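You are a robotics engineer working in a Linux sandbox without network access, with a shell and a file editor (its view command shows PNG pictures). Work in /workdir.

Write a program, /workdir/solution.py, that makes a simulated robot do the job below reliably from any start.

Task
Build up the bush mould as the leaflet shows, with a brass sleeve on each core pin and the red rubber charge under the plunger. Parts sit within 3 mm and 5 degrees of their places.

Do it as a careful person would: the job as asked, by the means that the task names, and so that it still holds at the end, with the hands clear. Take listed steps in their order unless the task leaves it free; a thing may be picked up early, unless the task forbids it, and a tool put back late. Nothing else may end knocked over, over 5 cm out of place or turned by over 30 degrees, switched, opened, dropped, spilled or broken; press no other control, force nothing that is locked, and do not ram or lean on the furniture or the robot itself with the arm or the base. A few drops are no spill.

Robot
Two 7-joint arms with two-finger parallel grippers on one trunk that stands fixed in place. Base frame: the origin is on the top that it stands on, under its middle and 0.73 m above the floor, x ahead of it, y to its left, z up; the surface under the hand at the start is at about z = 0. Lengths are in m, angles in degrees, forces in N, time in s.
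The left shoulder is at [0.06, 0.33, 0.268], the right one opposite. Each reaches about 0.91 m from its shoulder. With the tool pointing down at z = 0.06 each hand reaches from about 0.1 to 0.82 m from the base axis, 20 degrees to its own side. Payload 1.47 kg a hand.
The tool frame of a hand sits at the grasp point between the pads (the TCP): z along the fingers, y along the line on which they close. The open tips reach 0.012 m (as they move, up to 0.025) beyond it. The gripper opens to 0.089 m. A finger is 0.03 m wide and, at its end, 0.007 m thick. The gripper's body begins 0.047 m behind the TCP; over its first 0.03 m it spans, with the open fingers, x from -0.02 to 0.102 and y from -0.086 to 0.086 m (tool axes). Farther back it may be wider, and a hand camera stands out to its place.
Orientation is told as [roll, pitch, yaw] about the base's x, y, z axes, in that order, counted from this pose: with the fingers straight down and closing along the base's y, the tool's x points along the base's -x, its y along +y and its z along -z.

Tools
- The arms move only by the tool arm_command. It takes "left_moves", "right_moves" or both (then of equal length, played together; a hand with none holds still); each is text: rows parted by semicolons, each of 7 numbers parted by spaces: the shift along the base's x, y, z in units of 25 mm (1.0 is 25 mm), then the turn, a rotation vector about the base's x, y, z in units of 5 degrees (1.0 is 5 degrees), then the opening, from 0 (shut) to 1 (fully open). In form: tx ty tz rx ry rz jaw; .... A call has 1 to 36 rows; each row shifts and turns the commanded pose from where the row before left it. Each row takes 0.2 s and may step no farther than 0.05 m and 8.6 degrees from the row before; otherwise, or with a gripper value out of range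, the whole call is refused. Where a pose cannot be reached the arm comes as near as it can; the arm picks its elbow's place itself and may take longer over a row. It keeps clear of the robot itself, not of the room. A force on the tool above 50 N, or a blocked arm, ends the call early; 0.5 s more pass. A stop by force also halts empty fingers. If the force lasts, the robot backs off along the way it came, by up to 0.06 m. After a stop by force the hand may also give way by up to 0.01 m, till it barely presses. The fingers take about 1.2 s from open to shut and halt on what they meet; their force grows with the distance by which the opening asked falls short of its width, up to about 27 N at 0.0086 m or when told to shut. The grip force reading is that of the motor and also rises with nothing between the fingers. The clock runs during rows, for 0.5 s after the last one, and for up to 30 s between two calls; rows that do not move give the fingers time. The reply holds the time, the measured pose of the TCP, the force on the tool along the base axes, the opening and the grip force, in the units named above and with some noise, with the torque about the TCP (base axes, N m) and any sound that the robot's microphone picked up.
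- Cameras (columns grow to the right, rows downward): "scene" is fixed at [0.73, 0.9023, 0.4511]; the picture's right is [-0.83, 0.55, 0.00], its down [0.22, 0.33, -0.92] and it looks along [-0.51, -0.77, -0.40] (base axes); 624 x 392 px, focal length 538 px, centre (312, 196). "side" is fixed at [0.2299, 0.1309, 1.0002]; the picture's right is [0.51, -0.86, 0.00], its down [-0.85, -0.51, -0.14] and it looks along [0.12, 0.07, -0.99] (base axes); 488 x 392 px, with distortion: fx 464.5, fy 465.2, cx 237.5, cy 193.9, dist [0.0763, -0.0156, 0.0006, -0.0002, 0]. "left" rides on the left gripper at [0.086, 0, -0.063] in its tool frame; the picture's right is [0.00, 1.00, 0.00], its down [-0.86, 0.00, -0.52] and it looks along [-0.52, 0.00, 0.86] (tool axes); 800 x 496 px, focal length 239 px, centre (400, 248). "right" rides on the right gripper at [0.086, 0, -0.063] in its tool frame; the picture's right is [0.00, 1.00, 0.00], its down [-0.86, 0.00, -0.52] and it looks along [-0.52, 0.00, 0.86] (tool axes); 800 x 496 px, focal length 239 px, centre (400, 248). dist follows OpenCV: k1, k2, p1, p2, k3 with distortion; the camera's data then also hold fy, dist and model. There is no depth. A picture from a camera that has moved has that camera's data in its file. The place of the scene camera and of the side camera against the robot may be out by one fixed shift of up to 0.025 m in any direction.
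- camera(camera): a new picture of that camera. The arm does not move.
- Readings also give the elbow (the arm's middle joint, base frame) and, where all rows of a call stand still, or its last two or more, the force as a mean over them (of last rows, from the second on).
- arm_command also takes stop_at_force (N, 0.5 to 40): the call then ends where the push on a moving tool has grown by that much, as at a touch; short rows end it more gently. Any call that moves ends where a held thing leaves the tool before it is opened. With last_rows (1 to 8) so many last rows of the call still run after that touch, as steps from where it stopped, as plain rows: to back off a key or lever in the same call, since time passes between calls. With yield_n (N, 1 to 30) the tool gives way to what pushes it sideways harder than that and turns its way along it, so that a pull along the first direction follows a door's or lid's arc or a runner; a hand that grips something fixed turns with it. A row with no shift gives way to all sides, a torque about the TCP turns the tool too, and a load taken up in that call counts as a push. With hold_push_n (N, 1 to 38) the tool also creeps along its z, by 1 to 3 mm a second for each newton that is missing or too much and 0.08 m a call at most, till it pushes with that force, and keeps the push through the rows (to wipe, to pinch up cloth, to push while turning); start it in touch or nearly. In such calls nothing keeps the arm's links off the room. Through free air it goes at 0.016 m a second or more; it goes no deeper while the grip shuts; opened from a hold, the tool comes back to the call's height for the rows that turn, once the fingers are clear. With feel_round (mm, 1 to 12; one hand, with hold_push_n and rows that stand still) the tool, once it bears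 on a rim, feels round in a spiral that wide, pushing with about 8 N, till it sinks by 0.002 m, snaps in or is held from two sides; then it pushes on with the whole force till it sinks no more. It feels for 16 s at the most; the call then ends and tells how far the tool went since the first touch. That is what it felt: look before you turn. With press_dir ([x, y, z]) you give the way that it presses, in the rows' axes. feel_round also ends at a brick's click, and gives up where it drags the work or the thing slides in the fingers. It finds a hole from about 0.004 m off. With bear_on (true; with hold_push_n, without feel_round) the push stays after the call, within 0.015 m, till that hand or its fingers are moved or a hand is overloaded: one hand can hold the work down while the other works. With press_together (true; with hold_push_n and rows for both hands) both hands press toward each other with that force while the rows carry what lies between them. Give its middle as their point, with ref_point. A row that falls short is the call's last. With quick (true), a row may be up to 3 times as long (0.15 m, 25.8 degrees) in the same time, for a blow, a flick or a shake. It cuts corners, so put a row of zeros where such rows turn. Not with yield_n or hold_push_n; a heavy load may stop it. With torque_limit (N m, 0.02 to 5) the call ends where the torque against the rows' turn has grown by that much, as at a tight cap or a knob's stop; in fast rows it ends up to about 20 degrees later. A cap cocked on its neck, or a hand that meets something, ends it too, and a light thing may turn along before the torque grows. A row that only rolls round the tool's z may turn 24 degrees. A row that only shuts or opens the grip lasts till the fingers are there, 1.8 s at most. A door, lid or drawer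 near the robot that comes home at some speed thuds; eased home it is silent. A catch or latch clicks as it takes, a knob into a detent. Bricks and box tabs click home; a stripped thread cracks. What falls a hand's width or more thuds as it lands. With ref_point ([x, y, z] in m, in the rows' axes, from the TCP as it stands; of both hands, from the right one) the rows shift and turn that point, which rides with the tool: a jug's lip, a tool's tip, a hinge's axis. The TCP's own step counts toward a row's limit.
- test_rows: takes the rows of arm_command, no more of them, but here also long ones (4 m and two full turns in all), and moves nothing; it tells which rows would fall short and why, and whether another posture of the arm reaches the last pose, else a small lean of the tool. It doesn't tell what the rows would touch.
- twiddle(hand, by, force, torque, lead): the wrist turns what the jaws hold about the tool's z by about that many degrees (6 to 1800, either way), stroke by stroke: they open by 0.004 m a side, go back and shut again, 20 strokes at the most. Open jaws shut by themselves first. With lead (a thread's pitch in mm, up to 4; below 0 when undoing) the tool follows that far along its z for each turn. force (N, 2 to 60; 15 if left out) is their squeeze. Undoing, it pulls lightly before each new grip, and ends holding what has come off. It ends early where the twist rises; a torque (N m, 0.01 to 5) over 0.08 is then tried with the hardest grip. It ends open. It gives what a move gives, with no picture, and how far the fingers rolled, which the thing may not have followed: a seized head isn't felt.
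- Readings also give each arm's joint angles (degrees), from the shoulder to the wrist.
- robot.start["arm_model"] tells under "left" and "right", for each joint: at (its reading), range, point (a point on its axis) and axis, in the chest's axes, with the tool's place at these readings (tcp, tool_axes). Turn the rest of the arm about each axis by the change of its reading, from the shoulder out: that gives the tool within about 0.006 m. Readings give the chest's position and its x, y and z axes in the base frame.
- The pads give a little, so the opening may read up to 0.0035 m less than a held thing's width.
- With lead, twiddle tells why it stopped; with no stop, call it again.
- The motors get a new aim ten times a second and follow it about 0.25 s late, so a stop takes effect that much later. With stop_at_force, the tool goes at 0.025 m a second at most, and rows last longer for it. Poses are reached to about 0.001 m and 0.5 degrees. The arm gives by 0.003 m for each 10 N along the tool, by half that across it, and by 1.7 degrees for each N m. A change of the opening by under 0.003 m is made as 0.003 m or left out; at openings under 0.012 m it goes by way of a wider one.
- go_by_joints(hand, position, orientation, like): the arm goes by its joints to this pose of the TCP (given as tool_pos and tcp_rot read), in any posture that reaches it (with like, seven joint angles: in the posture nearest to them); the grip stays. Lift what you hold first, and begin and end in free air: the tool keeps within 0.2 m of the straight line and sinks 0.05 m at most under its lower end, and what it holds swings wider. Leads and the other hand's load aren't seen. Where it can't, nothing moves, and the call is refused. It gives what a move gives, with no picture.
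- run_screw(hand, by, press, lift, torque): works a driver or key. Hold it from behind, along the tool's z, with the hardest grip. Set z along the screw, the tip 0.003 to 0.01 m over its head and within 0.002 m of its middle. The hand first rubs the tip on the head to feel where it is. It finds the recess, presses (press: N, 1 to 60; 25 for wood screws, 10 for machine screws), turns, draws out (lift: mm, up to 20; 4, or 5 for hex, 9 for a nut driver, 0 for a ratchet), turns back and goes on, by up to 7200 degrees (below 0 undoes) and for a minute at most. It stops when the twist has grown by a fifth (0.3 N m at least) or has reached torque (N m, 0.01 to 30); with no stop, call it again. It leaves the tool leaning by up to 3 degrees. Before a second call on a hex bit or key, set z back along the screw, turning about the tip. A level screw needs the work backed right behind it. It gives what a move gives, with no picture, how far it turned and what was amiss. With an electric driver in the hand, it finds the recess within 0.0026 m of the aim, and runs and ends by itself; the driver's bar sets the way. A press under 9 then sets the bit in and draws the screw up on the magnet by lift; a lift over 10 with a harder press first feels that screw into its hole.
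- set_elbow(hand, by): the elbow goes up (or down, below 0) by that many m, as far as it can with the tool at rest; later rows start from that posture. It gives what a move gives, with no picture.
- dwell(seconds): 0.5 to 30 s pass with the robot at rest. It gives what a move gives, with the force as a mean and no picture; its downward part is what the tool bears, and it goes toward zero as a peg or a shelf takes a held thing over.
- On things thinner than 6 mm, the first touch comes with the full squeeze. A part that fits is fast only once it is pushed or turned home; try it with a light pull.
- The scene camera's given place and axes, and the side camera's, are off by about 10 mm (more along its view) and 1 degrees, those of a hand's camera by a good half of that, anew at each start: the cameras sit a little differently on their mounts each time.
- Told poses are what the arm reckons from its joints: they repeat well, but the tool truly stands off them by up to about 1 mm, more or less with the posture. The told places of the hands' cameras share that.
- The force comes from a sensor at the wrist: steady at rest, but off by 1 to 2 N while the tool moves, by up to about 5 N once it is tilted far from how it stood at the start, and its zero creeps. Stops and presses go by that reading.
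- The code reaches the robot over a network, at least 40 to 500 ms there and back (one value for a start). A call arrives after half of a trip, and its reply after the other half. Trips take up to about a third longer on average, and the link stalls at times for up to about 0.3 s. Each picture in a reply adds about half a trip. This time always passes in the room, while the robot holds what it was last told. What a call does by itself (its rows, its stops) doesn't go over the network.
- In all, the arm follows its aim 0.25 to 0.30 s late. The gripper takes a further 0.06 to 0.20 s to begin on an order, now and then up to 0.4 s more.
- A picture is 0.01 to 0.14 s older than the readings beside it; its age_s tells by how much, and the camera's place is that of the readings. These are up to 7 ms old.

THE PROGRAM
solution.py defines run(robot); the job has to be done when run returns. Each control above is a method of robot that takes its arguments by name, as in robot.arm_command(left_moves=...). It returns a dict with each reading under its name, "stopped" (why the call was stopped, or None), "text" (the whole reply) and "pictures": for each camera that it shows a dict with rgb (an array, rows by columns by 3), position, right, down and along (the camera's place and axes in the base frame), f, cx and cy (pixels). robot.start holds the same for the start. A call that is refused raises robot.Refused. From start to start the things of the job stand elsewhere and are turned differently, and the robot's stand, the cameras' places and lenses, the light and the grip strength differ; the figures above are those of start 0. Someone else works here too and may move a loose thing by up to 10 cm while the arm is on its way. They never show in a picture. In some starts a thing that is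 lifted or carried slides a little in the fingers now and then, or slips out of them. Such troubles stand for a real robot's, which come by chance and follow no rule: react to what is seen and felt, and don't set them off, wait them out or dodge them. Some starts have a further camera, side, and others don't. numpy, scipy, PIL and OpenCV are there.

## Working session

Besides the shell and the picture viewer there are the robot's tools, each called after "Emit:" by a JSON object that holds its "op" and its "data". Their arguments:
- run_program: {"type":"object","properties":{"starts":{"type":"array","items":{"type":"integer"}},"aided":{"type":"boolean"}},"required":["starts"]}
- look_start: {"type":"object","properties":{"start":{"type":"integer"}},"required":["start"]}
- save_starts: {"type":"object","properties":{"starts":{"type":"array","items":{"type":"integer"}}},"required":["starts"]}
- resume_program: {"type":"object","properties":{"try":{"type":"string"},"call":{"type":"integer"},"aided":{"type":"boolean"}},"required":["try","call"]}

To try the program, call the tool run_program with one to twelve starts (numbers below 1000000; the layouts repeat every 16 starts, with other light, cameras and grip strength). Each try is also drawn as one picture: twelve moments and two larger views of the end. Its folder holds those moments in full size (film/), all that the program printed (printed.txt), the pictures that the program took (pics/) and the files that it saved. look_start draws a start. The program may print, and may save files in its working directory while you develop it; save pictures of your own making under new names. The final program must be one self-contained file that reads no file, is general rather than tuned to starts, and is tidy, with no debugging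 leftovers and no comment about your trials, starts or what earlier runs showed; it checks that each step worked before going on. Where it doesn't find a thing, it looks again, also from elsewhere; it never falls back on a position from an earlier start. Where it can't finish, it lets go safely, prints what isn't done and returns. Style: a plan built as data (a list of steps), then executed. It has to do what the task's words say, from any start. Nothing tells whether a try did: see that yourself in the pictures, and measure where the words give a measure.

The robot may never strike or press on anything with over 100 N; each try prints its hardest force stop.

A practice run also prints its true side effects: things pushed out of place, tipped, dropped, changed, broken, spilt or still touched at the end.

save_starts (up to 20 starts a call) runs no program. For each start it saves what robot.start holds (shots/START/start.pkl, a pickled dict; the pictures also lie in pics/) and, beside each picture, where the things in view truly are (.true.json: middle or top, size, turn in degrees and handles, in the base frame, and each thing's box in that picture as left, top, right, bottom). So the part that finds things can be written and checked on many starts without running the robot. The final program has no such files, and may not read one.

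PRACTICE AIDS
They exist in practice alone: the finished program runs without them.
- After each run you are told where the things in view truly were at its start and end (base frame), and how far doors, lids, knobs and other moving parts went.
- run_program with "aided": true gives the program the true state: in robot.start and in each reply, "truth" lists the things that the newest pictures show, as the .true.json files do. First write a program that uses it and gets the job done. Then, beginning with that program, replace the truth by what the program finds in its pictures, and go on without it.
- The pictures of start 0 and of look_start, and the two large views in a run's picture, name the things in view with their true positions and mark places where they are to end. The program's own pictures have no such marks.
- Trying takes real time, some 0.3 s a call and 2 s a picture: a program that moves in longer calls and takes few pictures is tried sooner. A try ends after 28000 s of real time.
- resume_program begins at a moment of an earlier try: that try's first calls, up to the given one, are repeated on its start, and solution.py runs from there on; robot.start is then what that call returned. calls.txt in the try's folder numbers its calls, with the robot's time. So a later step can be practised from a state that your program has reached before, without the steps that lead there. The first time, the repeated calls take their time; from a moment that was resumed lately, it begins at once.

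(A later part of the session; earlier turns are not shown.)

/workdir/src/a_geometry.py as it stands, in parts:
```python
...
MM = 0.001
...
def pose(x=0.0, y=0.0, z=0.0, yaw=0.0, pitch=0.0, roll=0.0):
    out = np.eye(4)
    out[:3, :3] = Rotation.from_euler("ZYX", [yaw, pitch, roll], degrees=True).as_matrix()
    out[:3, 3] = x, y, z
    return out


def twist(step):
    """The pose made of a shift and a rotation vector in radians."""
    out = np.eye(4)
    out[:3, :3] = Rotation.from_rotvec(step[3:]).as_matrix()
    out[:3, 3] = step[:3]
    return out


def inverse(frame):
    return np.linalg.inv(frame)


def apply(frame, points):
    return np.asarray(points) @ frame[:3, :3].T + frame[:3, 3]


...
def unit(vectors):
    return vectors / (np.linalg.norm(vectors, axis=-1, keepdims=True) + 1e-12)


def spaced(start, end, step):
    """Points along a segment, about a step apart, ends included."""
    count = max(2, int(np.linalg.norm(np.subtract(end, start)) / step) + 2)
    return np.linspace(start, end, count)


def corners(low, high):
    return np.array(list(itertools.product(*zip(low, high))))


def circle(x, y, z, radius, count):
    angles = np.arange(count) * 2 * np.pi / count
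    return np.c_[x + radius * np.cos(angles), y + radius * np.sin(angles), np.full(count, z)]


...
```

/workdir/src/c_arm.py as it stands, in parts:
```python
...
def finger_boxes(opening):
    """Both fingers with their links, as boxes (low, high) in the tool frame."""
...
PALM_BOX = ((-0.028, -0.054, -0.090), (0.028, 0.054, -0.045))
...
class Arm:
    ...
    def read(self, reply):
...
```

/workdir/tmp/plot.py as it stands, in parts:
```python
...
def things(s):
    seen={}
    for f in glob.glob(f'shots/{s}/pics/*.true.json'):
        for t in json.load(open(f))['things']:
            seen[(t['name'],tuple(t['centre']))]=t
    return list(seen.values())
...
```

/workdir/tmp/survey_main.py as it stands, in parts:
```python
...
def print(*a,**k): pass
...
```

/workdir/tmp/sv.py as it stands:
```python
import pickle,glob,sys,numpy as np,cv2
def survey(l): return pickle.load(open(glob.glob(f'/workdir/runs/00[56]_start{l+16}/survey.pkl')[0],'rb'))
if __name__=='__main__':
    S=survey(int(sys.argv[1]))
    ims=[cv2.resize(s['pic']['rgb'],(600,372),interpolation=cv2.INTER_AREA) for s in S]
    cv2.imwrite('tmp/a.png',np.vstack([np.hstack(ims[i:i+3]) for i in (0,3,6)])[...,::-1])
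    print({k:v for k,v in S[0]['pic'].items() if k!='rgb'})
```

View /workdir/tmp/a.png

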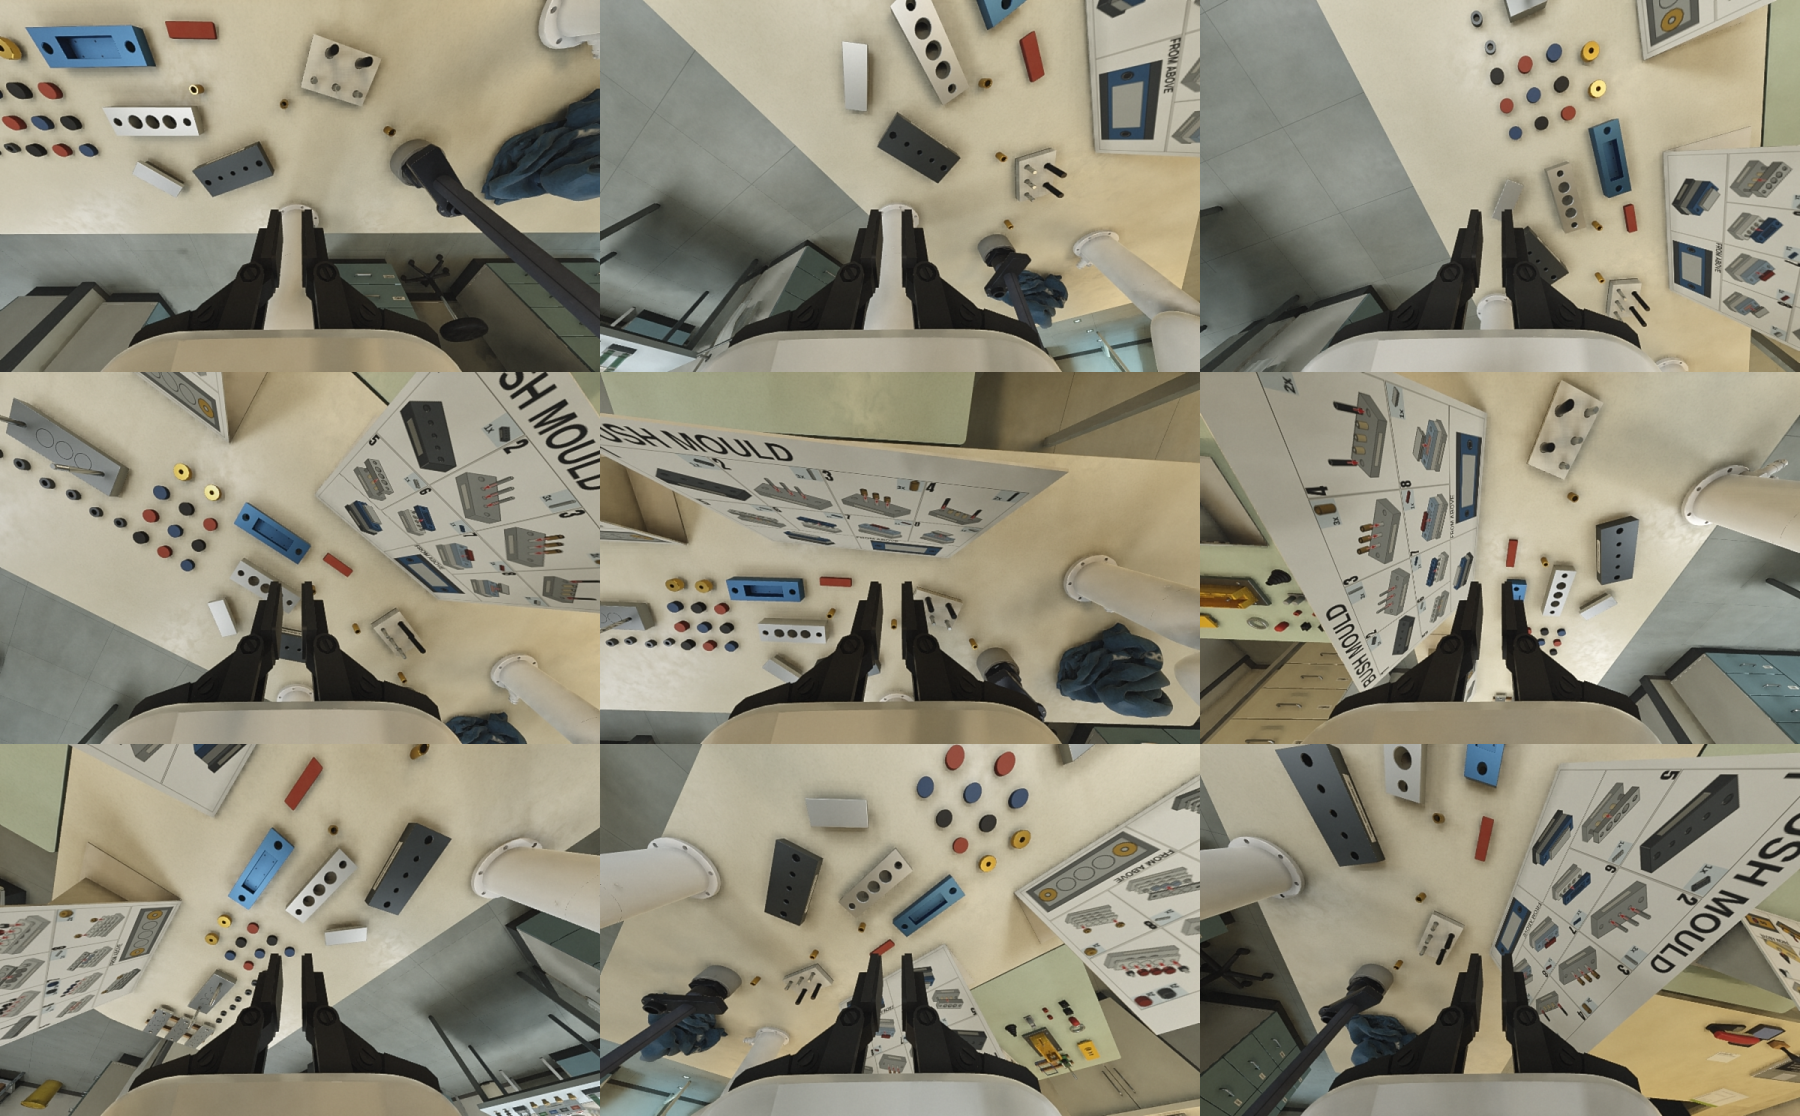

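View /workdir/tmp/lay.png

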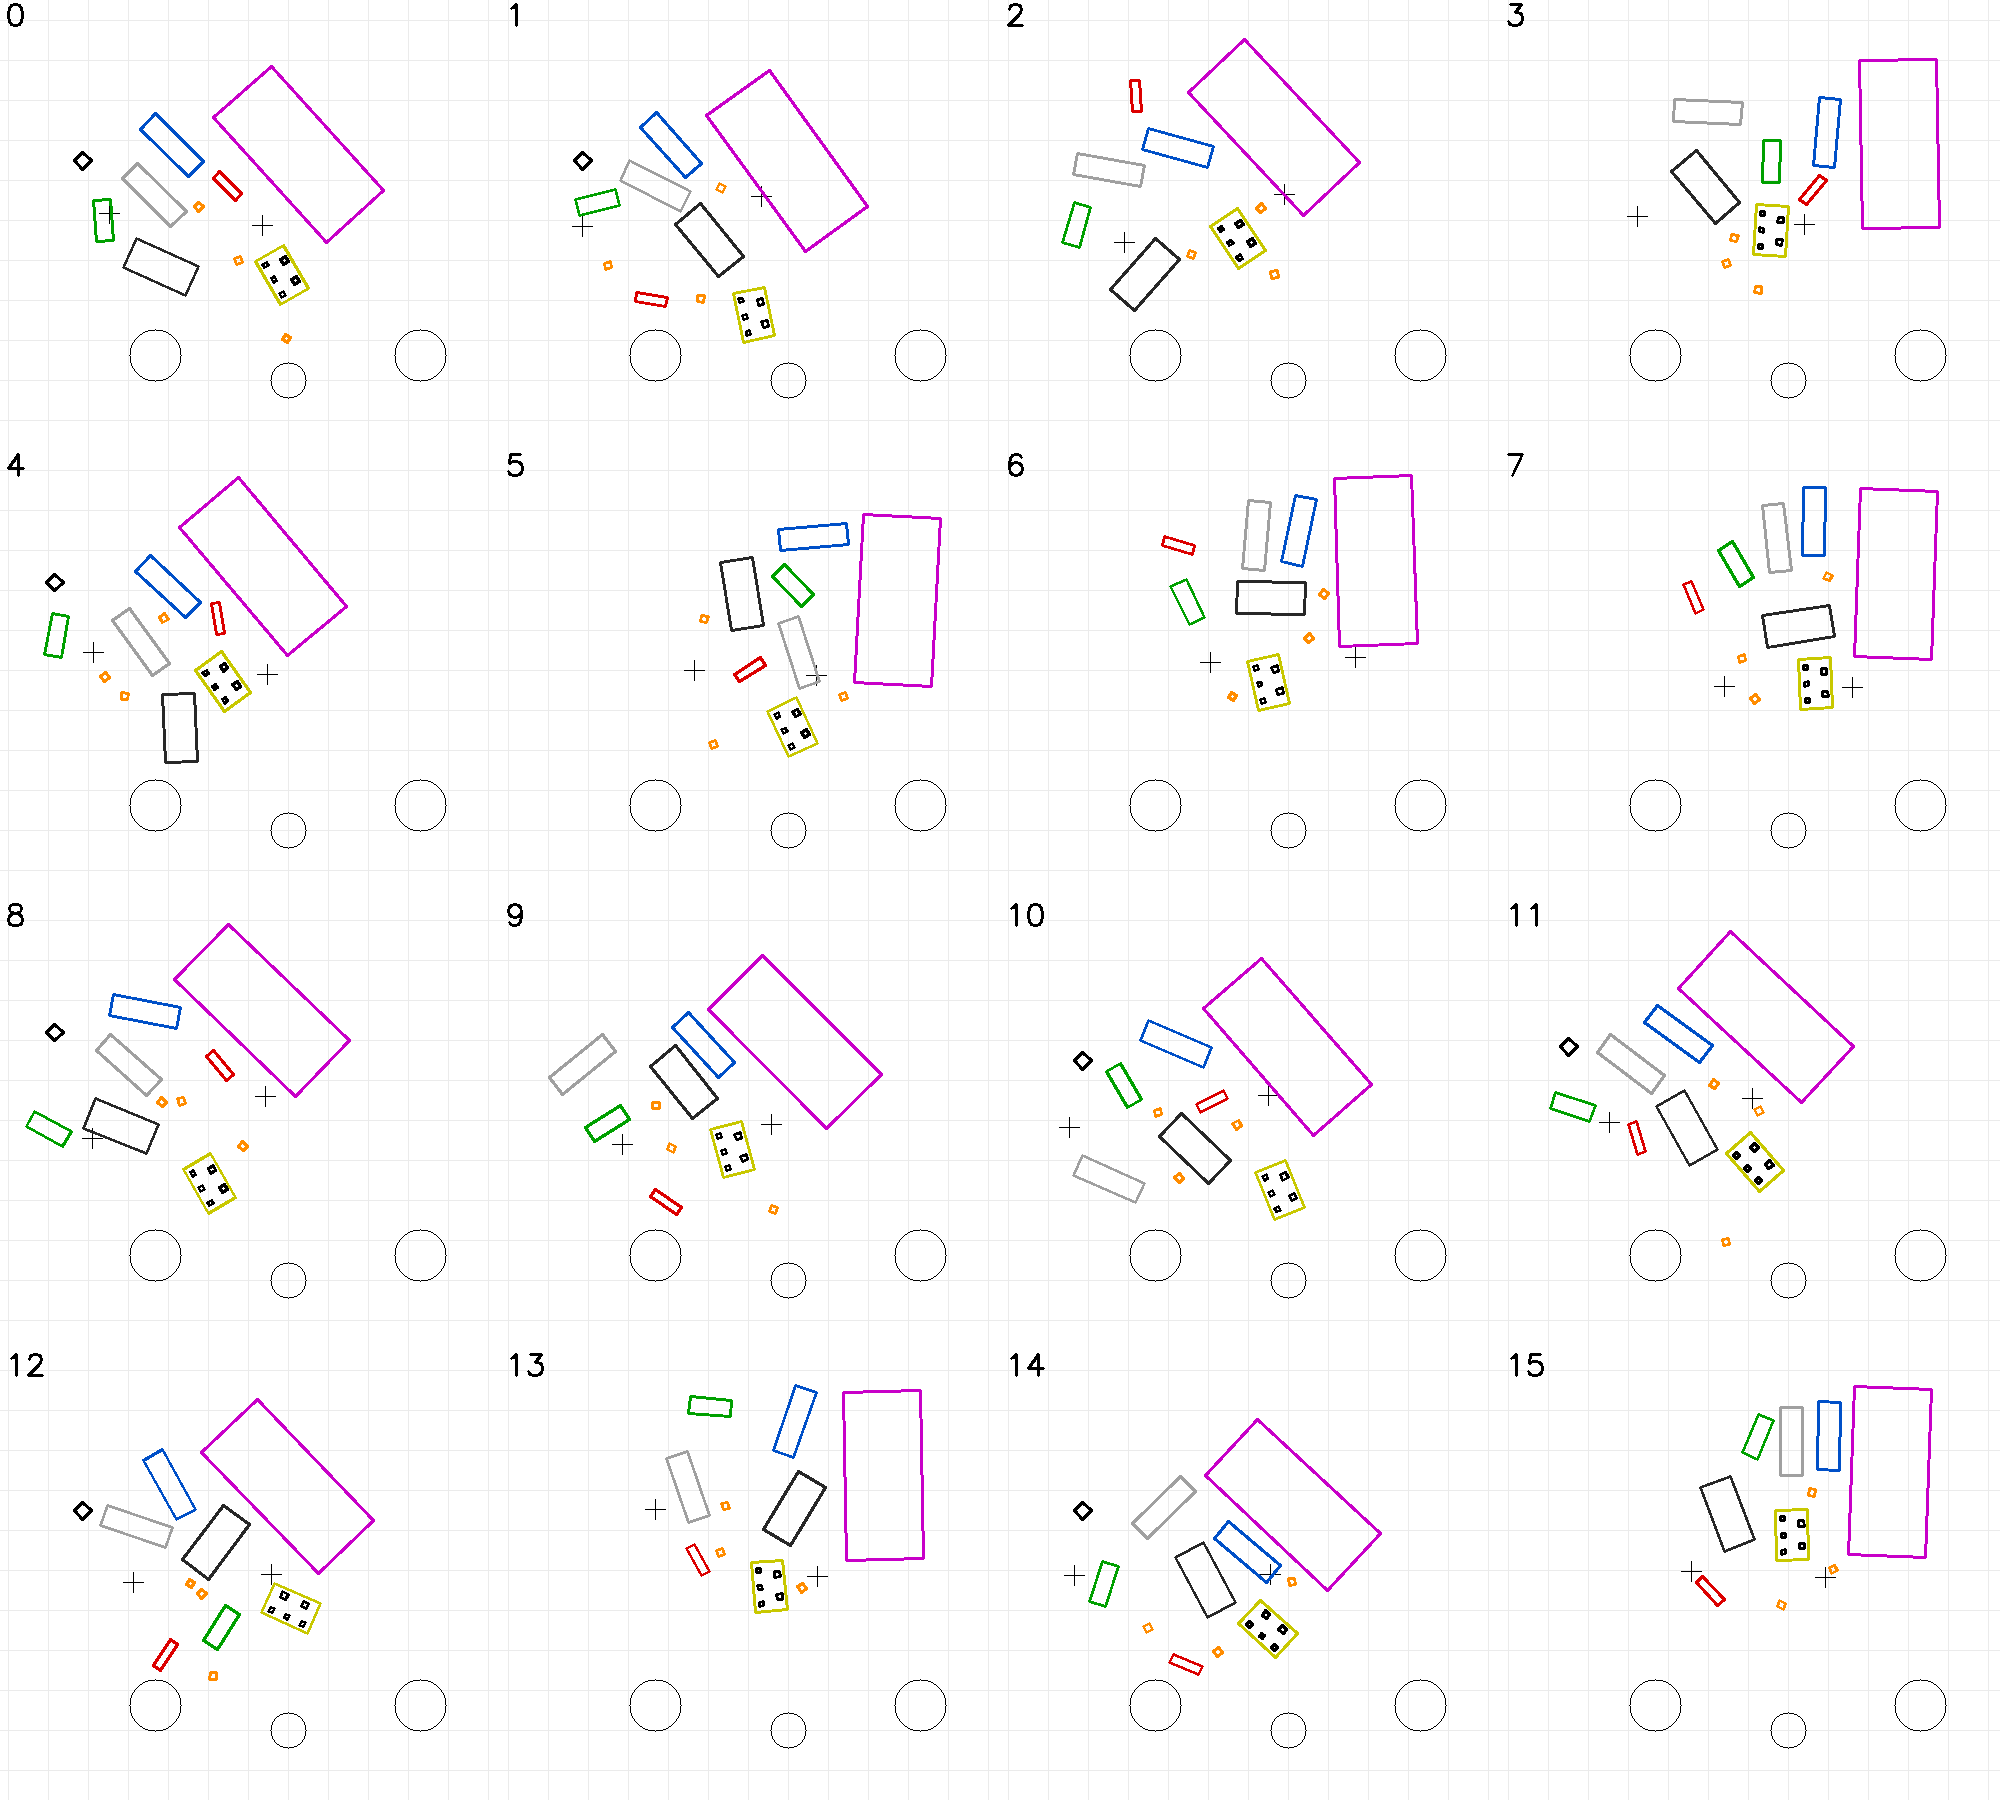

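```bash
cd /workdir; python - <<'E'
import pickle,cv2,numpy as np
S=pickle.load(open('runs/003_start0/shots.pkl','rb'))
for i,s in enumerate(S): print(i,s[0],s[1],np.round(s[2]['position'],3),end=' | ')
ims=[S[i][2]['rgb'] for i in (3,10,15,17,20,22)if i<len(S)]
while len(ims)<6: ims.append(ims[0])
cv2.imwrite('tmp/a.png',np.vstack([np.hstack(ims[i:i+2]) for i in (0,2,4)])[...,::-1])
E
```

```text
0 base156 left [0.361 0.282 0.183] | 1 base156lo left [0.36  0.282 0.128] | 2 base66 left [0.247 0.238 0.183] | 3 base66lo left [0.247 0.238 0.129] | 4 base-114 left [0.317 0.396 0.183] | 5 base-114lo left [0.317 0.396 0.128] | 6 base-160 left [0.363 0.346 0.183] | 7 base-160lo left [0.364 0.346 0.128] | 8 plate-135 left [0.523 0.396 0.123] | 9 plate135 left [0.524 0.273 0.122] | 10 pot-134 left [0.647 0.352 0.123] | 11 pot136 left [0.648 0.231 0.123] | 12 pot46 left [0.526 0.228 0.123] | 13 plunger-176 left [0.484 0.468 0.113] | 14 plunger94 left [0.404 0.375 0.113] | 15 block120 left [ 0.304 -0.059  0.168] | 16 block30 left [ 0.187 -0.028  0.168] | 17 jaw1 left [0.19  0.064 0.163] | 18 jaw1 scene [0.73  0.902 0.451] | 19 jaw0.6 left [0.189 0.064 0.163] | 20 jaw0.3 left [0.189 0.064 0.163] | 21 jaw0.12 left [0.189 0.064 0.163] | 22 jaw0 left [0.189 0.064 0.163] | 23 jaw0 scene [0.73  0.902 0.451] | 24 near scene [0.73  0.902 0.451] | 
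```

View /workdir/tmp/a.png

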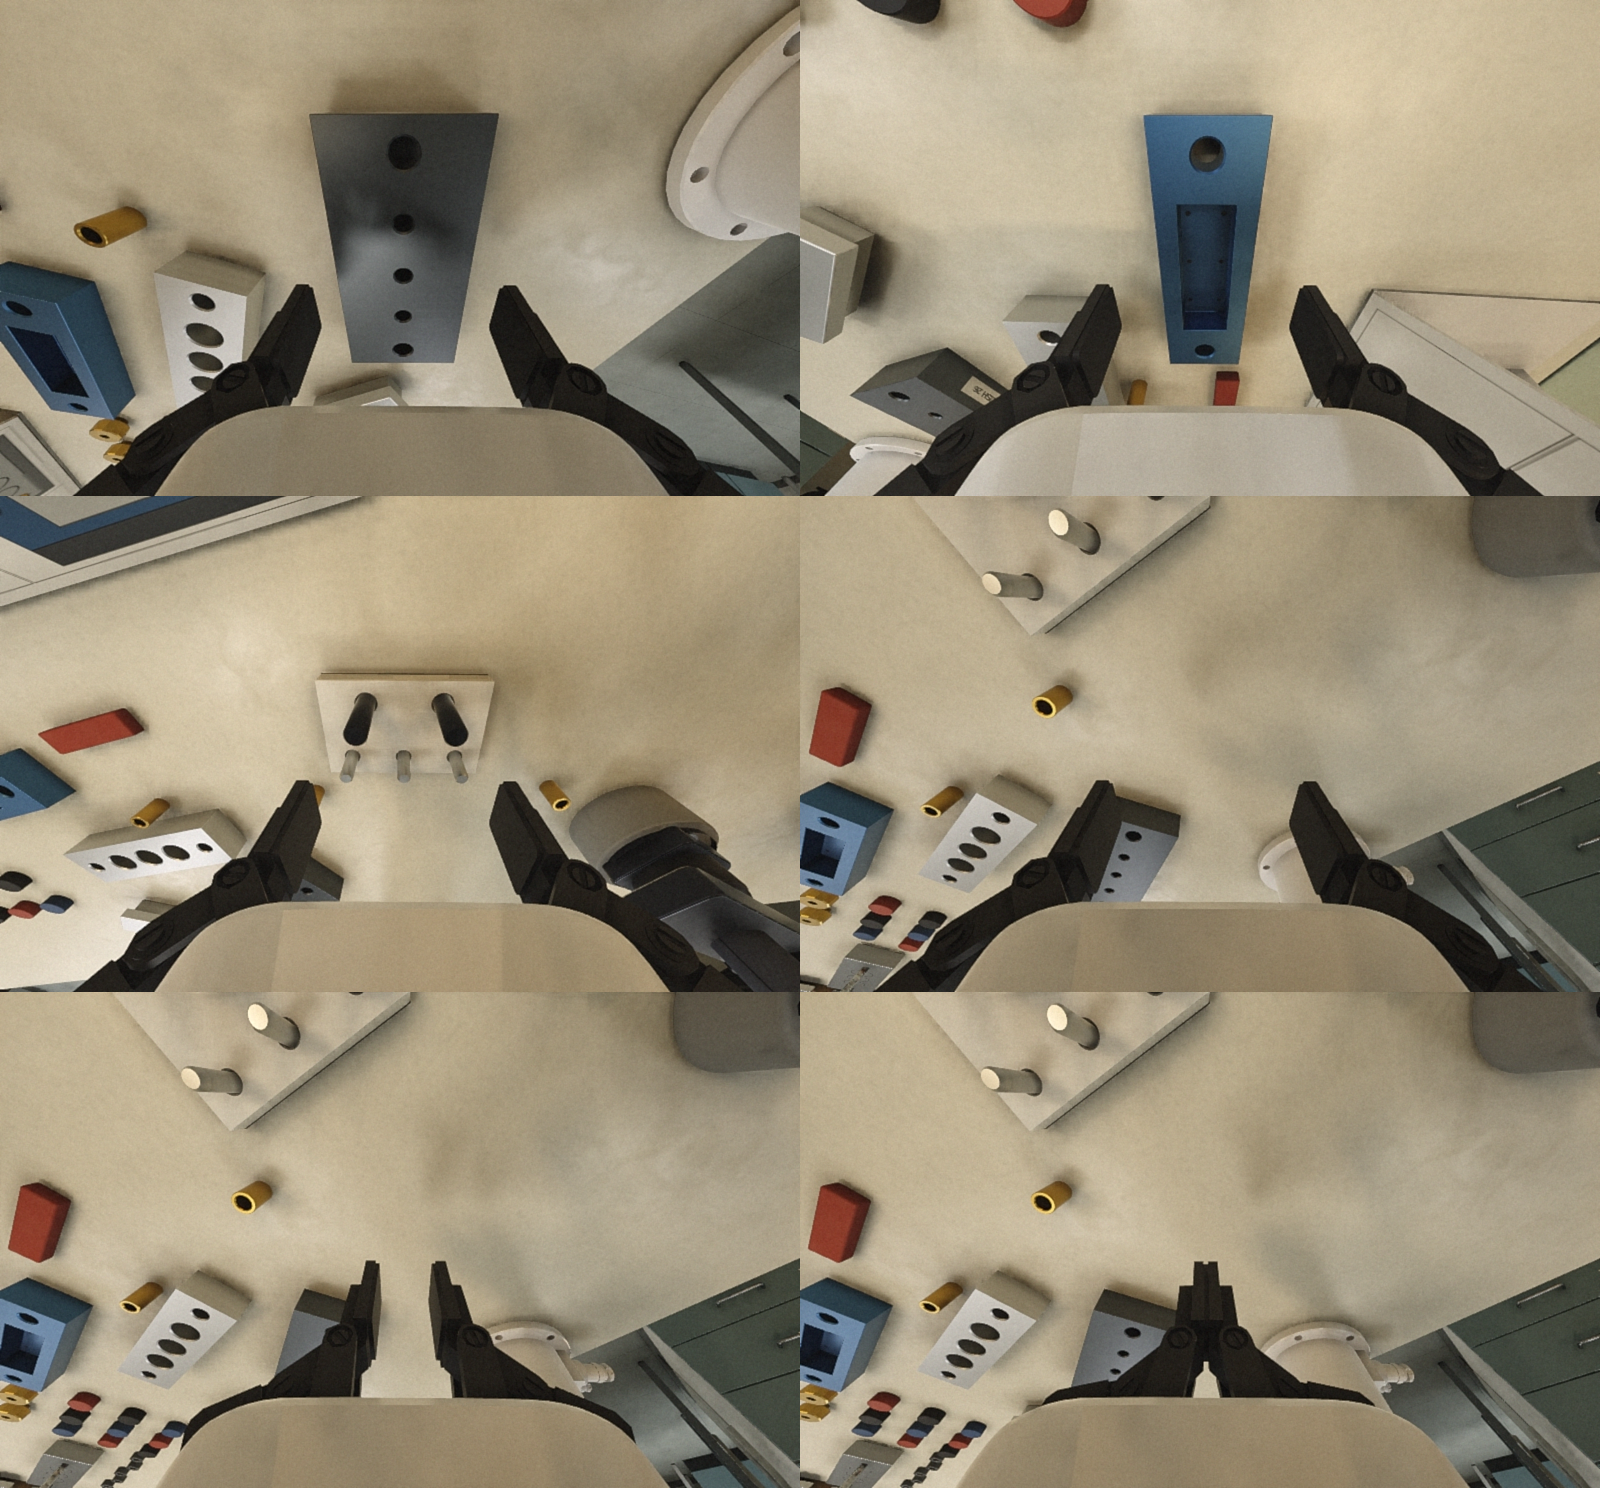

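```bash
cd /workdir; cat > src/b_shapes.py <<'E'
# ---------------------------------------------------------------------------------------------------
# The things on the bench; each one's frame lies under its middle, x along its length
# ---------------------------------------------------------------------------------------------------

@dataclass(frozen=True)
class Shape:
    name: str
    colour: str
    height: float
    boxes: tuple = ()   # length, width, bottom, top; the topmost last
    holes: tuple = ()   # x, y, radius
    pocket: tuple = ()  # length, width
    radius: float = 0.0
    bore: float = 0.0

    @property
    def width(self):
        return 2 * self.radius or self.boxes[-1][1]

    @property
    def length(self):
        return 2 * self.radius or self.boxes[-1][0]


CORE_PLACES, GUIDE_PLACES = (-0.034, 0.0, 0.034), (-0.069, 0.069)
CORE_STORE = ((-0.042, -0.023), (0.0, -0.023), (0.042, -0.023))
GUIDE_STORE = ((-0.028, 0.023), (0.028, 0.023))
STORE_FLOOR, CHAMFER = 0.004, 0.001

GUIDE_HOLES = tuple((x, 0, 0.0073) for x in GUIDE_PLACES)
BASE = Shape("base", "dark", 0.028, ((0.170, 0.080, 0, 0.028),),
             GUIDE_HOLES + tuple((x, 0, 0.00525) for x in CORE_PLACES))
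PLATE = Shape("cavity plate", "steel", 0.026, ((0.170, 0.054, 0, 0.026),),
              GUIDE_HOLES + tuple((x, 0, 0.013) for x in CORE_PLACES))
POT = Shape("transfer pot", "blue", 0.024, ((0.170, 0.054, 0, 0.024),), GUIDE_HOLES, (0.092, 0.030))
CHARGE = Shape("rubber charge", "red", 0.011, ((0.078, 0.022, 0, 0.011),))
PLUNGER = Shape("plunger", "steel", 0.027, ((0.090, 0.028, 0, 0.017), (0.104, 0.042, 0.017, 0.027)))
BLOCK = Shape("pin block", "", 0.018, ((0.125, 0.080, 0, 0.018),),
              tuple((*at, 0.006) for at in CORE_STORE) + tuple((*at, 0.008) for at in GUIDE_STORE))
CORE_PIN = Shape("core pin", "steel", 0.043, radius=0.005)
GUIDE_PIN = Shape("guide pin", "dark", 0.064, radius=0.007)
SLEEVE = Shape("brass sleeve", "brass", 0.025, radius=0.008, bore=0.0054)
LEAFLET = Shape("leaflet", "", 0.265)


def on_leaflet(x, up):
    """The point of the leaflet's leaning face that lies so far up from its foot."""
    return np.array([x, -0.0965 + up * np.cos(np.radians(62)), up * np.sin(np.radians(62))])


LEAFLET_RULES = (0.0, 0.009, 0.096, 0.184, 0.270, 0.301)


def straight_edges(shape):
    if shape is LEAFLET:
        return ([(on_leaflet(-0.2, up), on_leaflet(0.2, up)) for up in LEAFLET_RULES]
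                + [(on_leaflet(x, 0.009), on_leaflet(x, 0.27)) for x in (-0.21, -0.201, 0, 0.201, 0.21)])
    boxes = shape.boxes + ((shape.pocket + (shape.height, shape.height),) if shape.pocket else ())
    edges = []
    for length, width, bottom, top in boxes:
        ends = np.unique(corners((-length / 2, -width / 2, bottom), (length / 2, width / 2, top)), axis=0)
        edges += [(a, b) for a, b in itertools.combinations(ends, 2) if np.count_nonzero(a != b) == 1]
    return edges


def along_edges(edges, step):
    """Points along straight edges, and the edges' directions there."""
    points = [spaced(a, b, step) for a, b in edges]
    return (np.vstack([(row[1:] + row[:-1]) / 2 for row in points]),
            np.vstack([unit(np.diff(row, axis=0)) for row in points]))


def along_loop(loop, step):
    """Evenly spaced points along a closed line, and its directions there."""
    loop = np.vstack([loop, loop[:1]])
    run = np.r_[0, np.cumsum(np.linalg.norm(np.diff(loop, axis=0), axis=1))]
    at = np.linspace(0, run[-1], max(10, int(run[-1] / step)), endpoint=False) + 1e-6
    segment = np.searchsorted(run, at) - 1
    directions = unit(loop[segment + 1] - loop[segment])
    return loop[segment] + directions * (at - run[segment])[:, None], directions


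def hole_mouth(x, y, z, radius, eye):
    """The rim of a chamfered bore as it shows from an eye, drawn on the face around it."""
    throat = circle(x, y, z - CHAMFER, radius, 32)
    seen = throat + (eye - throat) * CHAMFER / max(eye[2] - z + CHAMFER, 0.005) - (x, y, z)
    out = np.linalg.norm(seen, axis=1, keepdims=True)
    return seen * np.minimum(1, (radius + CHAMFER) / out) + (x, y, z)


def rod_silhouette(shape, eye):
    taper, length = (0.0, 0.0) if shape.bore else (0.0012, 0.0025)
    rings = np.vstack([circle(0, 0, z, shape.radius - inset, 40) for z, inset in
                       ((0, taper), (length, 0), (shape.height - length, 0), (shape.height, taper))])
    ahead = unit(np.array([0, 0, shape.height / 2]) - eye)
    across = np.linalg.svd(ahead[None])[2][1:]
    flat = (rings - eye) @ across.T / ((rings - eye) @ ahead)[:, None]
    return rings[cv2.convexHull(flat.astype(np.float32), returnPoints=False)[:, 0]]


def outline(shape, eye, step):
    """The edges that can show from an eye: points, directions and whether the left side is the darker one."""
    if shape.radius:
        parts = [(*along_loop(rod_silhouette(shape, eye), step / 2), False)]
        for z, facing in ((shape.height, 1), (0.0, -1)):
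            if shape.bore and facing * (eye[2] - z) > 0.3 * np.hypot(*eye[:2]):
                parts.append((*along_loop(circle(0, 0, z, shape.bore, 32)[::facing], step / 2), True))
    else:
        parts = [(*along_edges(straight_edges(shape), step * (3 if shape is LEAFLET else 1)), False)]
        if eye[2] > shape.height:
            parts += [(*along_loop(hole_mouth(x, y, shape.height, radius, eye), step), True)
                      for x, y, radius in shape.holes]
    return (np.vstack([part[0] for part in parts]), np.vstack([part[1] for part in parts]),
            np.concatenate([np.full(len(part[0]), part[2]) for part in parts]))


def crosses_box(eye, points, low, high):
    """Which of the sight lines from an eye to points pass through a box."""
    rays = points - eye + 1e-12
    near, far = (np.asarray(low) - eye) / rays, (np.asarray(high) - eye) / rays
    return np.maximum(np.minimum(near, far).max(1), 0) < np.minimum(np.maximum(near, far).min(1), 1)


def crosses_rod(eye, points, radius, bottom, top):
    rays = points - eye + 1e-12
    limits = np.sort(np.c_[(bottom - eye[2]) / rays[:, 2], (top - eye[2]) / rays[:, 2]], axis=1).clip(0, 1)
    nearest = np.clip(-(rays[:, :2] @ eye[:2]) / (rays[:, :2] ** 2).sum(1), *limits.T)
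    return (limits[:, 0] < limits[:, 1]) & (np.linalg.norm(eye[:2] + nearest[:, None] * rays[:, :2], axis=1) < radius)


@dataclass(eq=False)
class Thing:
    shape: Shape
    pose: np.ndarray
    holder: object = None  # the block or the base that it is set into

    @property
    def middle(self):
        return apply(self.pose, (0, 0, self.shape.height / 2))

    def hides(self, eye, points, grown):
        """Which points are hidden from an eye by this thing, taken so much larger."""
        shape, back = self.shape, inverse(self.pose)
        eye, points = apply(back, eye), apply(back, points)
        hidden = np.zeros(len(points), bool)
        if shape.radius and grown > 0:
            hidden = crosses_rod(eye, points, shape.radius + grown, 0, shape.height)
        for length, width, bottom, top in shape.boxes:
            half = np.array([length / 2 + grown, width / 2 + grown])
            hidden |= crosses_box(eye, points, (*-half, bottom + 0.2 * MM), (*half, top - 0.2 * MM))
        return hidden

    def skin(self):
        """Points all over its surface."""
        shape = self.shape
        if shape is LEAFLET:
            far = 1 if np.linalg.norm(apply(self.pose, (1, 0, 0))) > np.linalg.norm(apply(self.pose, (-1, 0, 0))) else -1
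            ups = np.linspace(0, 0.301, 26)
            face = [spaced(on_leaflet(-0.215 * far, up), on_leaflet(0.6 * far, up), 0.012) for up in ups]
            cheek = [spaced(row[0], (row[0, 0], 0.1, row[0, 2]), 0.012) for row in face]
            return apply(self.pose, np.vstack(face + cheek))
        if shape.radius:
            return apply(self.pose, np.vstack([circle(0, 0, z, shape.radius, 10)
                                               for z in np.linspace(0, shape.height, 10)]))
        points = [along_edges(straight_edges(shape), 0.005)[0]]
        points += [spaced((-shape.length / 2, y, shape.height), (shape.length / 2, y, shape.height), 0.007)
                   for y in np.arange(-shape.width / 2, shape.width / 2, 0.007)]
        return apply(self.pose, np.vstack(points))


E
cat > src/d_sight.py <<'E'
# ---------------------------------------------------------------------------------------------------
# Seeing: fitting known outlines to the pictures of the hand cameras
# ---------------------------------------------------------------------------------------------------

def spread(x, y, z, roll, pitch, yaw):
    """How far a pose may be off, in millimetres and degrees."""
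    return np.r_[np.array([x, y, z]) * MM, np.radians([roll, pitch, yaw])]


STANDING = spread(15, 15, 0.5, 0.2, 0.2, 8)
STANDING_ROD = spread(15, 15, 0.5, 0.2, 0.2, 0.01)
CAMERA_MOUNT = spread(6, 6, 8, 0.6, 0.6, 0.6)


class View:
    """A picture of a hand camera, with the hand's state when it was taken."""

    def __init__(self, picture, arm):
        self.arm, self.tool, self.opening = arm, arm.tool, arm.opening
        self.told = np.eye(4)
        self.told[:3, :3] = Rotation.from_matrix(np.c_[picture["right"], picture["down"], picture["along"]]).as_matrix()
        self.told[:3, 3] = picture["position"]
        self.focal, self.centre = picture["f"], np.array([picture["cx"], picture["cy"]]) - 0.5
        self.image = cv2.GaussianBlur(picture["rgb"].astype(np.float32), (0, 0), 0.7)
        self.size = np.array(self.image.shape[1::-1])

    @property
    def camera(self):
        return self.told @ self.arm.mount

    def project(self, points):
        """Pixels of points, and which of them lie in the picture."""
        local = apply(inverse(self.camera), points)
        pixels = local[..., :2] / np.maximum(local[..., 2:], 1e-3) * self.focal + self.centre
        return pixels, (local[..., 2] > 0.058) & ((pixels > 3) & (pixels < self.size - 4)).all(-1)

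    def behind_hand(self, points, grown=1.5 * MM):
        back = inverse(self.tool)
        eye, points = apply(back, self.camera[:3, 3]), apply(back, points)
        hidden = np.zeros(len(points), bool)
        for low, high in finger_boxes(self.opening) + [PALM_BOX]:
            hidden |= crosses_box(eye, points, np.array(low) - grown, np.array(high) + grown)
        return hidden

    def sample(self, pixels):
        pixels = pixels.astype(np.float32)
        return cv2.remap(self.image, pixels[..., 0], pixels[..., 1], cv2.INTER_LINEAR, borderMode=cv2.BORDER_REPLICATE)

    def visible_edges(self, thing, scene):
        """The unhidden outline of a thing: its points, their pixels, the normals there, the darker sides."""
        eye = self.camera[:3, 3]
        step = np.clip(5 * np.linalg.norm(thing.middle - eye) / self.focal, 0.002, 0.008)
        points, directions, dark_left = outline(thing.shape, apply(inverse(thing.pose), eye), step)
        points, directions = apply(thing.pose, points), directions @ thing.pose[:3, :3].T
        pixels, seen = self.project(points)
        run = self.project(points + 0.1 * MM * directions)[0] - pixels
        seen &= np.linalg.norm(run, axis=1) > 0.3 * 0.1 * MM * self.focal / np.linalg.norm(points - eye, axis=1)
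        if seen.any():
            seen &= ~self.behind_hand(points) & ~thing.hides(eye, points, -0.2 * MM)
            for other in scene:
                if other is not thing and np.linalg.norm(other.middle - thing.middle) < 0.2:
                    seen &= ~other.hides(eye, points, 0.3 * MM if other.shape.radius else -0.2 * MM)
        normals = unit(run[seen])[:, ::-1] * (-1, 1)
        return points[seen], pixels[seen], normals, dark_left[seen]

    def find_edges(self, pixels, normals, dark_left, reach):
        """How far along each normal the likeliest edge lies, and how plain it is (0 to 1)."""
        offsets = np.arange(-2 * reach - 1.5, 2 * reach + 1.6, 0.5)
        lines = pixels[:, None] + offsets[:, None] * normals[:, None]
        sideways = normals[:, None, ::-1] * (1, -1)
        profile = sum(self.sample(lines + side * sideways) for side in (-1.2, 0, 1.2)) / 3
        change = profile[:, 2:] - profile[:, :-2]
        slope = np.linalg.norm(change, axis=2)
        before, here, after = slope[:, :-2], slope[:, 1:-1], slope[:, 2:]
        contrast = here / (profile[:, 2:-2].mean(2) + 60)
        plain = contrast ** 2 / (contrast ** 2 + 0.035 ** 2) * ((here >= before) & (here > after))
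        plain *= ~dark_left[:, None] | (change[:, 1:-1].sum(2) > 0)
        places = offsets[2:-2] + 0.25 * (before - after) / np.minimum(before - 2 * here + after, -1e-6)
        liking = plain * np.minimum(contrast, 0.4) ** 0.3 * np.exp(-0.5 * (offsets[2:-2] / reach) ** 2)
        best = np.arange(len(pixels)), liking.argmax(1)
        return np.where(plain[best] > 0, places[best], 0), plain[best]


@dataclass
class Unknown:
    """Things that move as one, with the pivot and the spread of their doubtful pose."""
    things: list
    pivot: np.ndarray
    spread: np.ndarray
    moved: np.ndarray = field(default_factory=lambda: np.zeros(6))

    def move(self, step):
        motion = self.pivot @ twist(step) @ inverse(self.pivot)
        self.pivot, self.moved = motion @ self.pivot, self.moved + step
        for thing in self.things:
            thing.pose = motion @ thing.pose


def standing(things):
    return Unknown(things, things[0].pose, STANDING_ROD if things[0].shape.radius else STANDING)


def fit(views, unknowns, scene=(), reach=6.0, calibrate=None):
    """Draws the outlines of things onto the edges in pictures; an arm's camera mount may be fitted as well."""
    count = 6 * len(unknowns) + 6
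    stiffness = np.concatenate([unknown.spread for unknown in unknowns] + [CAMERA_MOUNT]) ** -2.0
    mount_moved = np.zeros(6)
    for reach in np.r_[np.geomspace(reach, 1.2, 2 + int(2 * np.log2(reach))), 1.2]:
        rates, misses, weights = [], [], []
        for (index, unknown), view in itertools.product(enumerate(unknowns), views):
            for thing in unknown.things:
                points, pixels, normals, dark_left = view.visible_edges(thing, scene)
                if len(points) < 4:
                    continue
                miss, plain = view.find_edges(pixels, normals, dark_left, reach)
                local = apply(inverse(view.camera), points)
                pull = np.c_[normals * view.focal, -((pixels - view.centre) * normals).sum(1)] / local[:, 2:]
                turned = pull @ view.camera[:3, :3].T @ unknown.pivot[:3, :3]
                rate = np.zeros((len(points), count))
                rate[:, 6 * index:6 * index + 6] = np.c_[turned, np.cross(apply(inverse(unknown.pivot), points), turned)]
                if view.arm is calibrate:
                    rate[:, -6:] = -np.c_[pull, np.cross(local, pull)]
                rates.append(rate), misses.append(miss), weights.append(plain)
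        if not rates:
            return
        rates, misses, weights = np.vstack(rates), np.concatenate(misses), np.concatenate(weights)
        moved, step = np.concatenate([unknown.moved for unknown in unknowns] + [mount_moved]), np.zeros(count)
        for scale in np.array([1.0, 0.7, 0.5, 0.4, 0.4]) * reach:
            trust = weights / (1 + ((misses - rates @ step) / scale) ** 2) ** 2 / (1 + reach / 2) ** 2
            step = np.linalg.solve(rates.T @ (rates * trust[:, None]) + np.diag(stiffness),
                                   rates.T @ (trust * misses) - stiffness * moved)
        for index, unknown in enumerate(unknowns):
            unknown.move(step[6 * index:6 * index + 6])
        if calibrate:
            calibrate.mount, mount_moved = calibrate.mount @ twist(step[-6:]), mount_moved + step[-6:]


def support(views, things, scene=()):
    """The share of the things' visible outlines that lies on edges in the pictures."""
    shares = []
    for view, thing in itertools.product(views, things):
        _, pixels, normals, dark_left = view.visible_edges(thing, scene)
        if len(pixels):
            miss, plain = view.find_edges(pixels, normals, dark_left, 1.0)
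            shares.append(plain * np.exp(-0.5 * (miss / 0.9) ** 2))
    shares = np.concatenate(shares + [np.zeros(4)])
    return float(shares.mean())


E
cat > tmp/dev.py <<'E'
import sys,pickle,glob,time,types
sys.path.insert(0,'/workdir/tmp')
from plot import things as truth_things
from sv import survey
def log_reply(*a): pass
for f in sorted(glob.glob('/workdir/src/[a-e]_*.py')): exec(compile(open(f).read(),f,'exec'))
np.set_printoptions(precision=3,suppress=True,linewidth=170)
NAMES={'mould base':BASE,'cavity plate':PLATE,'transfer pot':POT,'rubber charge':CHARGE,'mould plunger':PLUNGER,'mould leaflet':LEAFLET,'pin block':BLOCK,'brass sleeve':SLEEVE,'core pin':CORE_PIN,'guide pin':GUIDE_PIN}
def true_scene(l):
    out=[]
    for t in truth_things(l):
        if t['name'] in NAMES:
            s=NAMES[t['name']];yaw=t['yaw']
            out.append(Thing(s,pose(*t['centre'][:2],t['foot_top_z'][0],yaw)))
    return out
def survey_views(l):
    arm=types.SimpleNamespace(mount=np.eye(4));V=[]
    for s in survey(l):
        arm.tool=s['tool'];arm.opening=s['opening'];V.append(View(s['pic'],arm));V[-1].rgb=s['pic']['rgb']
    return arm,V
def draw(v,things,scene=(),k=2):
    im=cv2.resize(v.rgb,None,fx=k,fy=k,interpolation=cv2.INTER_CUBIC)
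    for t in things:
        P,q,n,dk=v.visible_edges(t,scene)
        for p,d in zip(q,dk): cv2.circle(im,tuple(((p+.5)*k*16-8).astype(int)),12,(255,0,255) if d else (0,255,0),-1,cv2.LINE_AA,4)
    return im
def mstr(m): return f"{m[:3,3]*1000} {Rotation.from_matrix(m[:3,:3]).as_rotvec(degrees=True)}"
E
python - <<'E'
import sys;sys.path.insert(0,'tmp')
from plot import things
for l in (0,3,12):
  for t in things(l):
    if t['name'] in('pin block','mould leaflet','guide pin'): print(l,t['name'],t['centre'],t['size'],t['yaw'])
E
```

```text
0 guide pin [0.298, 0.009, 0.036] [0.014, 0.014, 0.064] 120.0
0 guide pin [0.249, -0.019, 0.036] [0.014, 0.014, 0.064] 120.0
0 mould leaflet [0.564, -0.027, 0.133] [0.42, 0.193, 0.265] -138.0
0 pin block [0.262, 0.015, 0.009] [0.125, 0.08, 0.018] -150.0
3 guide pin [0.4, 0.018, 0.036] [0.014, 0.014, 0.064] 86.0
3 guide pin [0.344, 0.022, 0.036] [0.014, 0.014, 0.064] 86.0
3 pin block [0.374, 0.043, 0.009] [0.125, 0.08, 0.018] 176.0
3 mould leaflet [0.59, -0.279, 0.133] [0.42, 0.193, 0.265] -179.0
12 guide pin [0.336, 0.009, 0.036] [0.014, 0.014, 0.064] 156.0
12 guide pin [0.313, -0.042, 0.036] [0.014, 0.014, 0.064] 156.0
12 pin block [0.304, -0.007, 0.009] [0.125, 0.08, 0.018] -114.0
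12 mould leaflet [0.609, 0.001, 0.133] [0.42, 0.193, 0.265] -136.0
```

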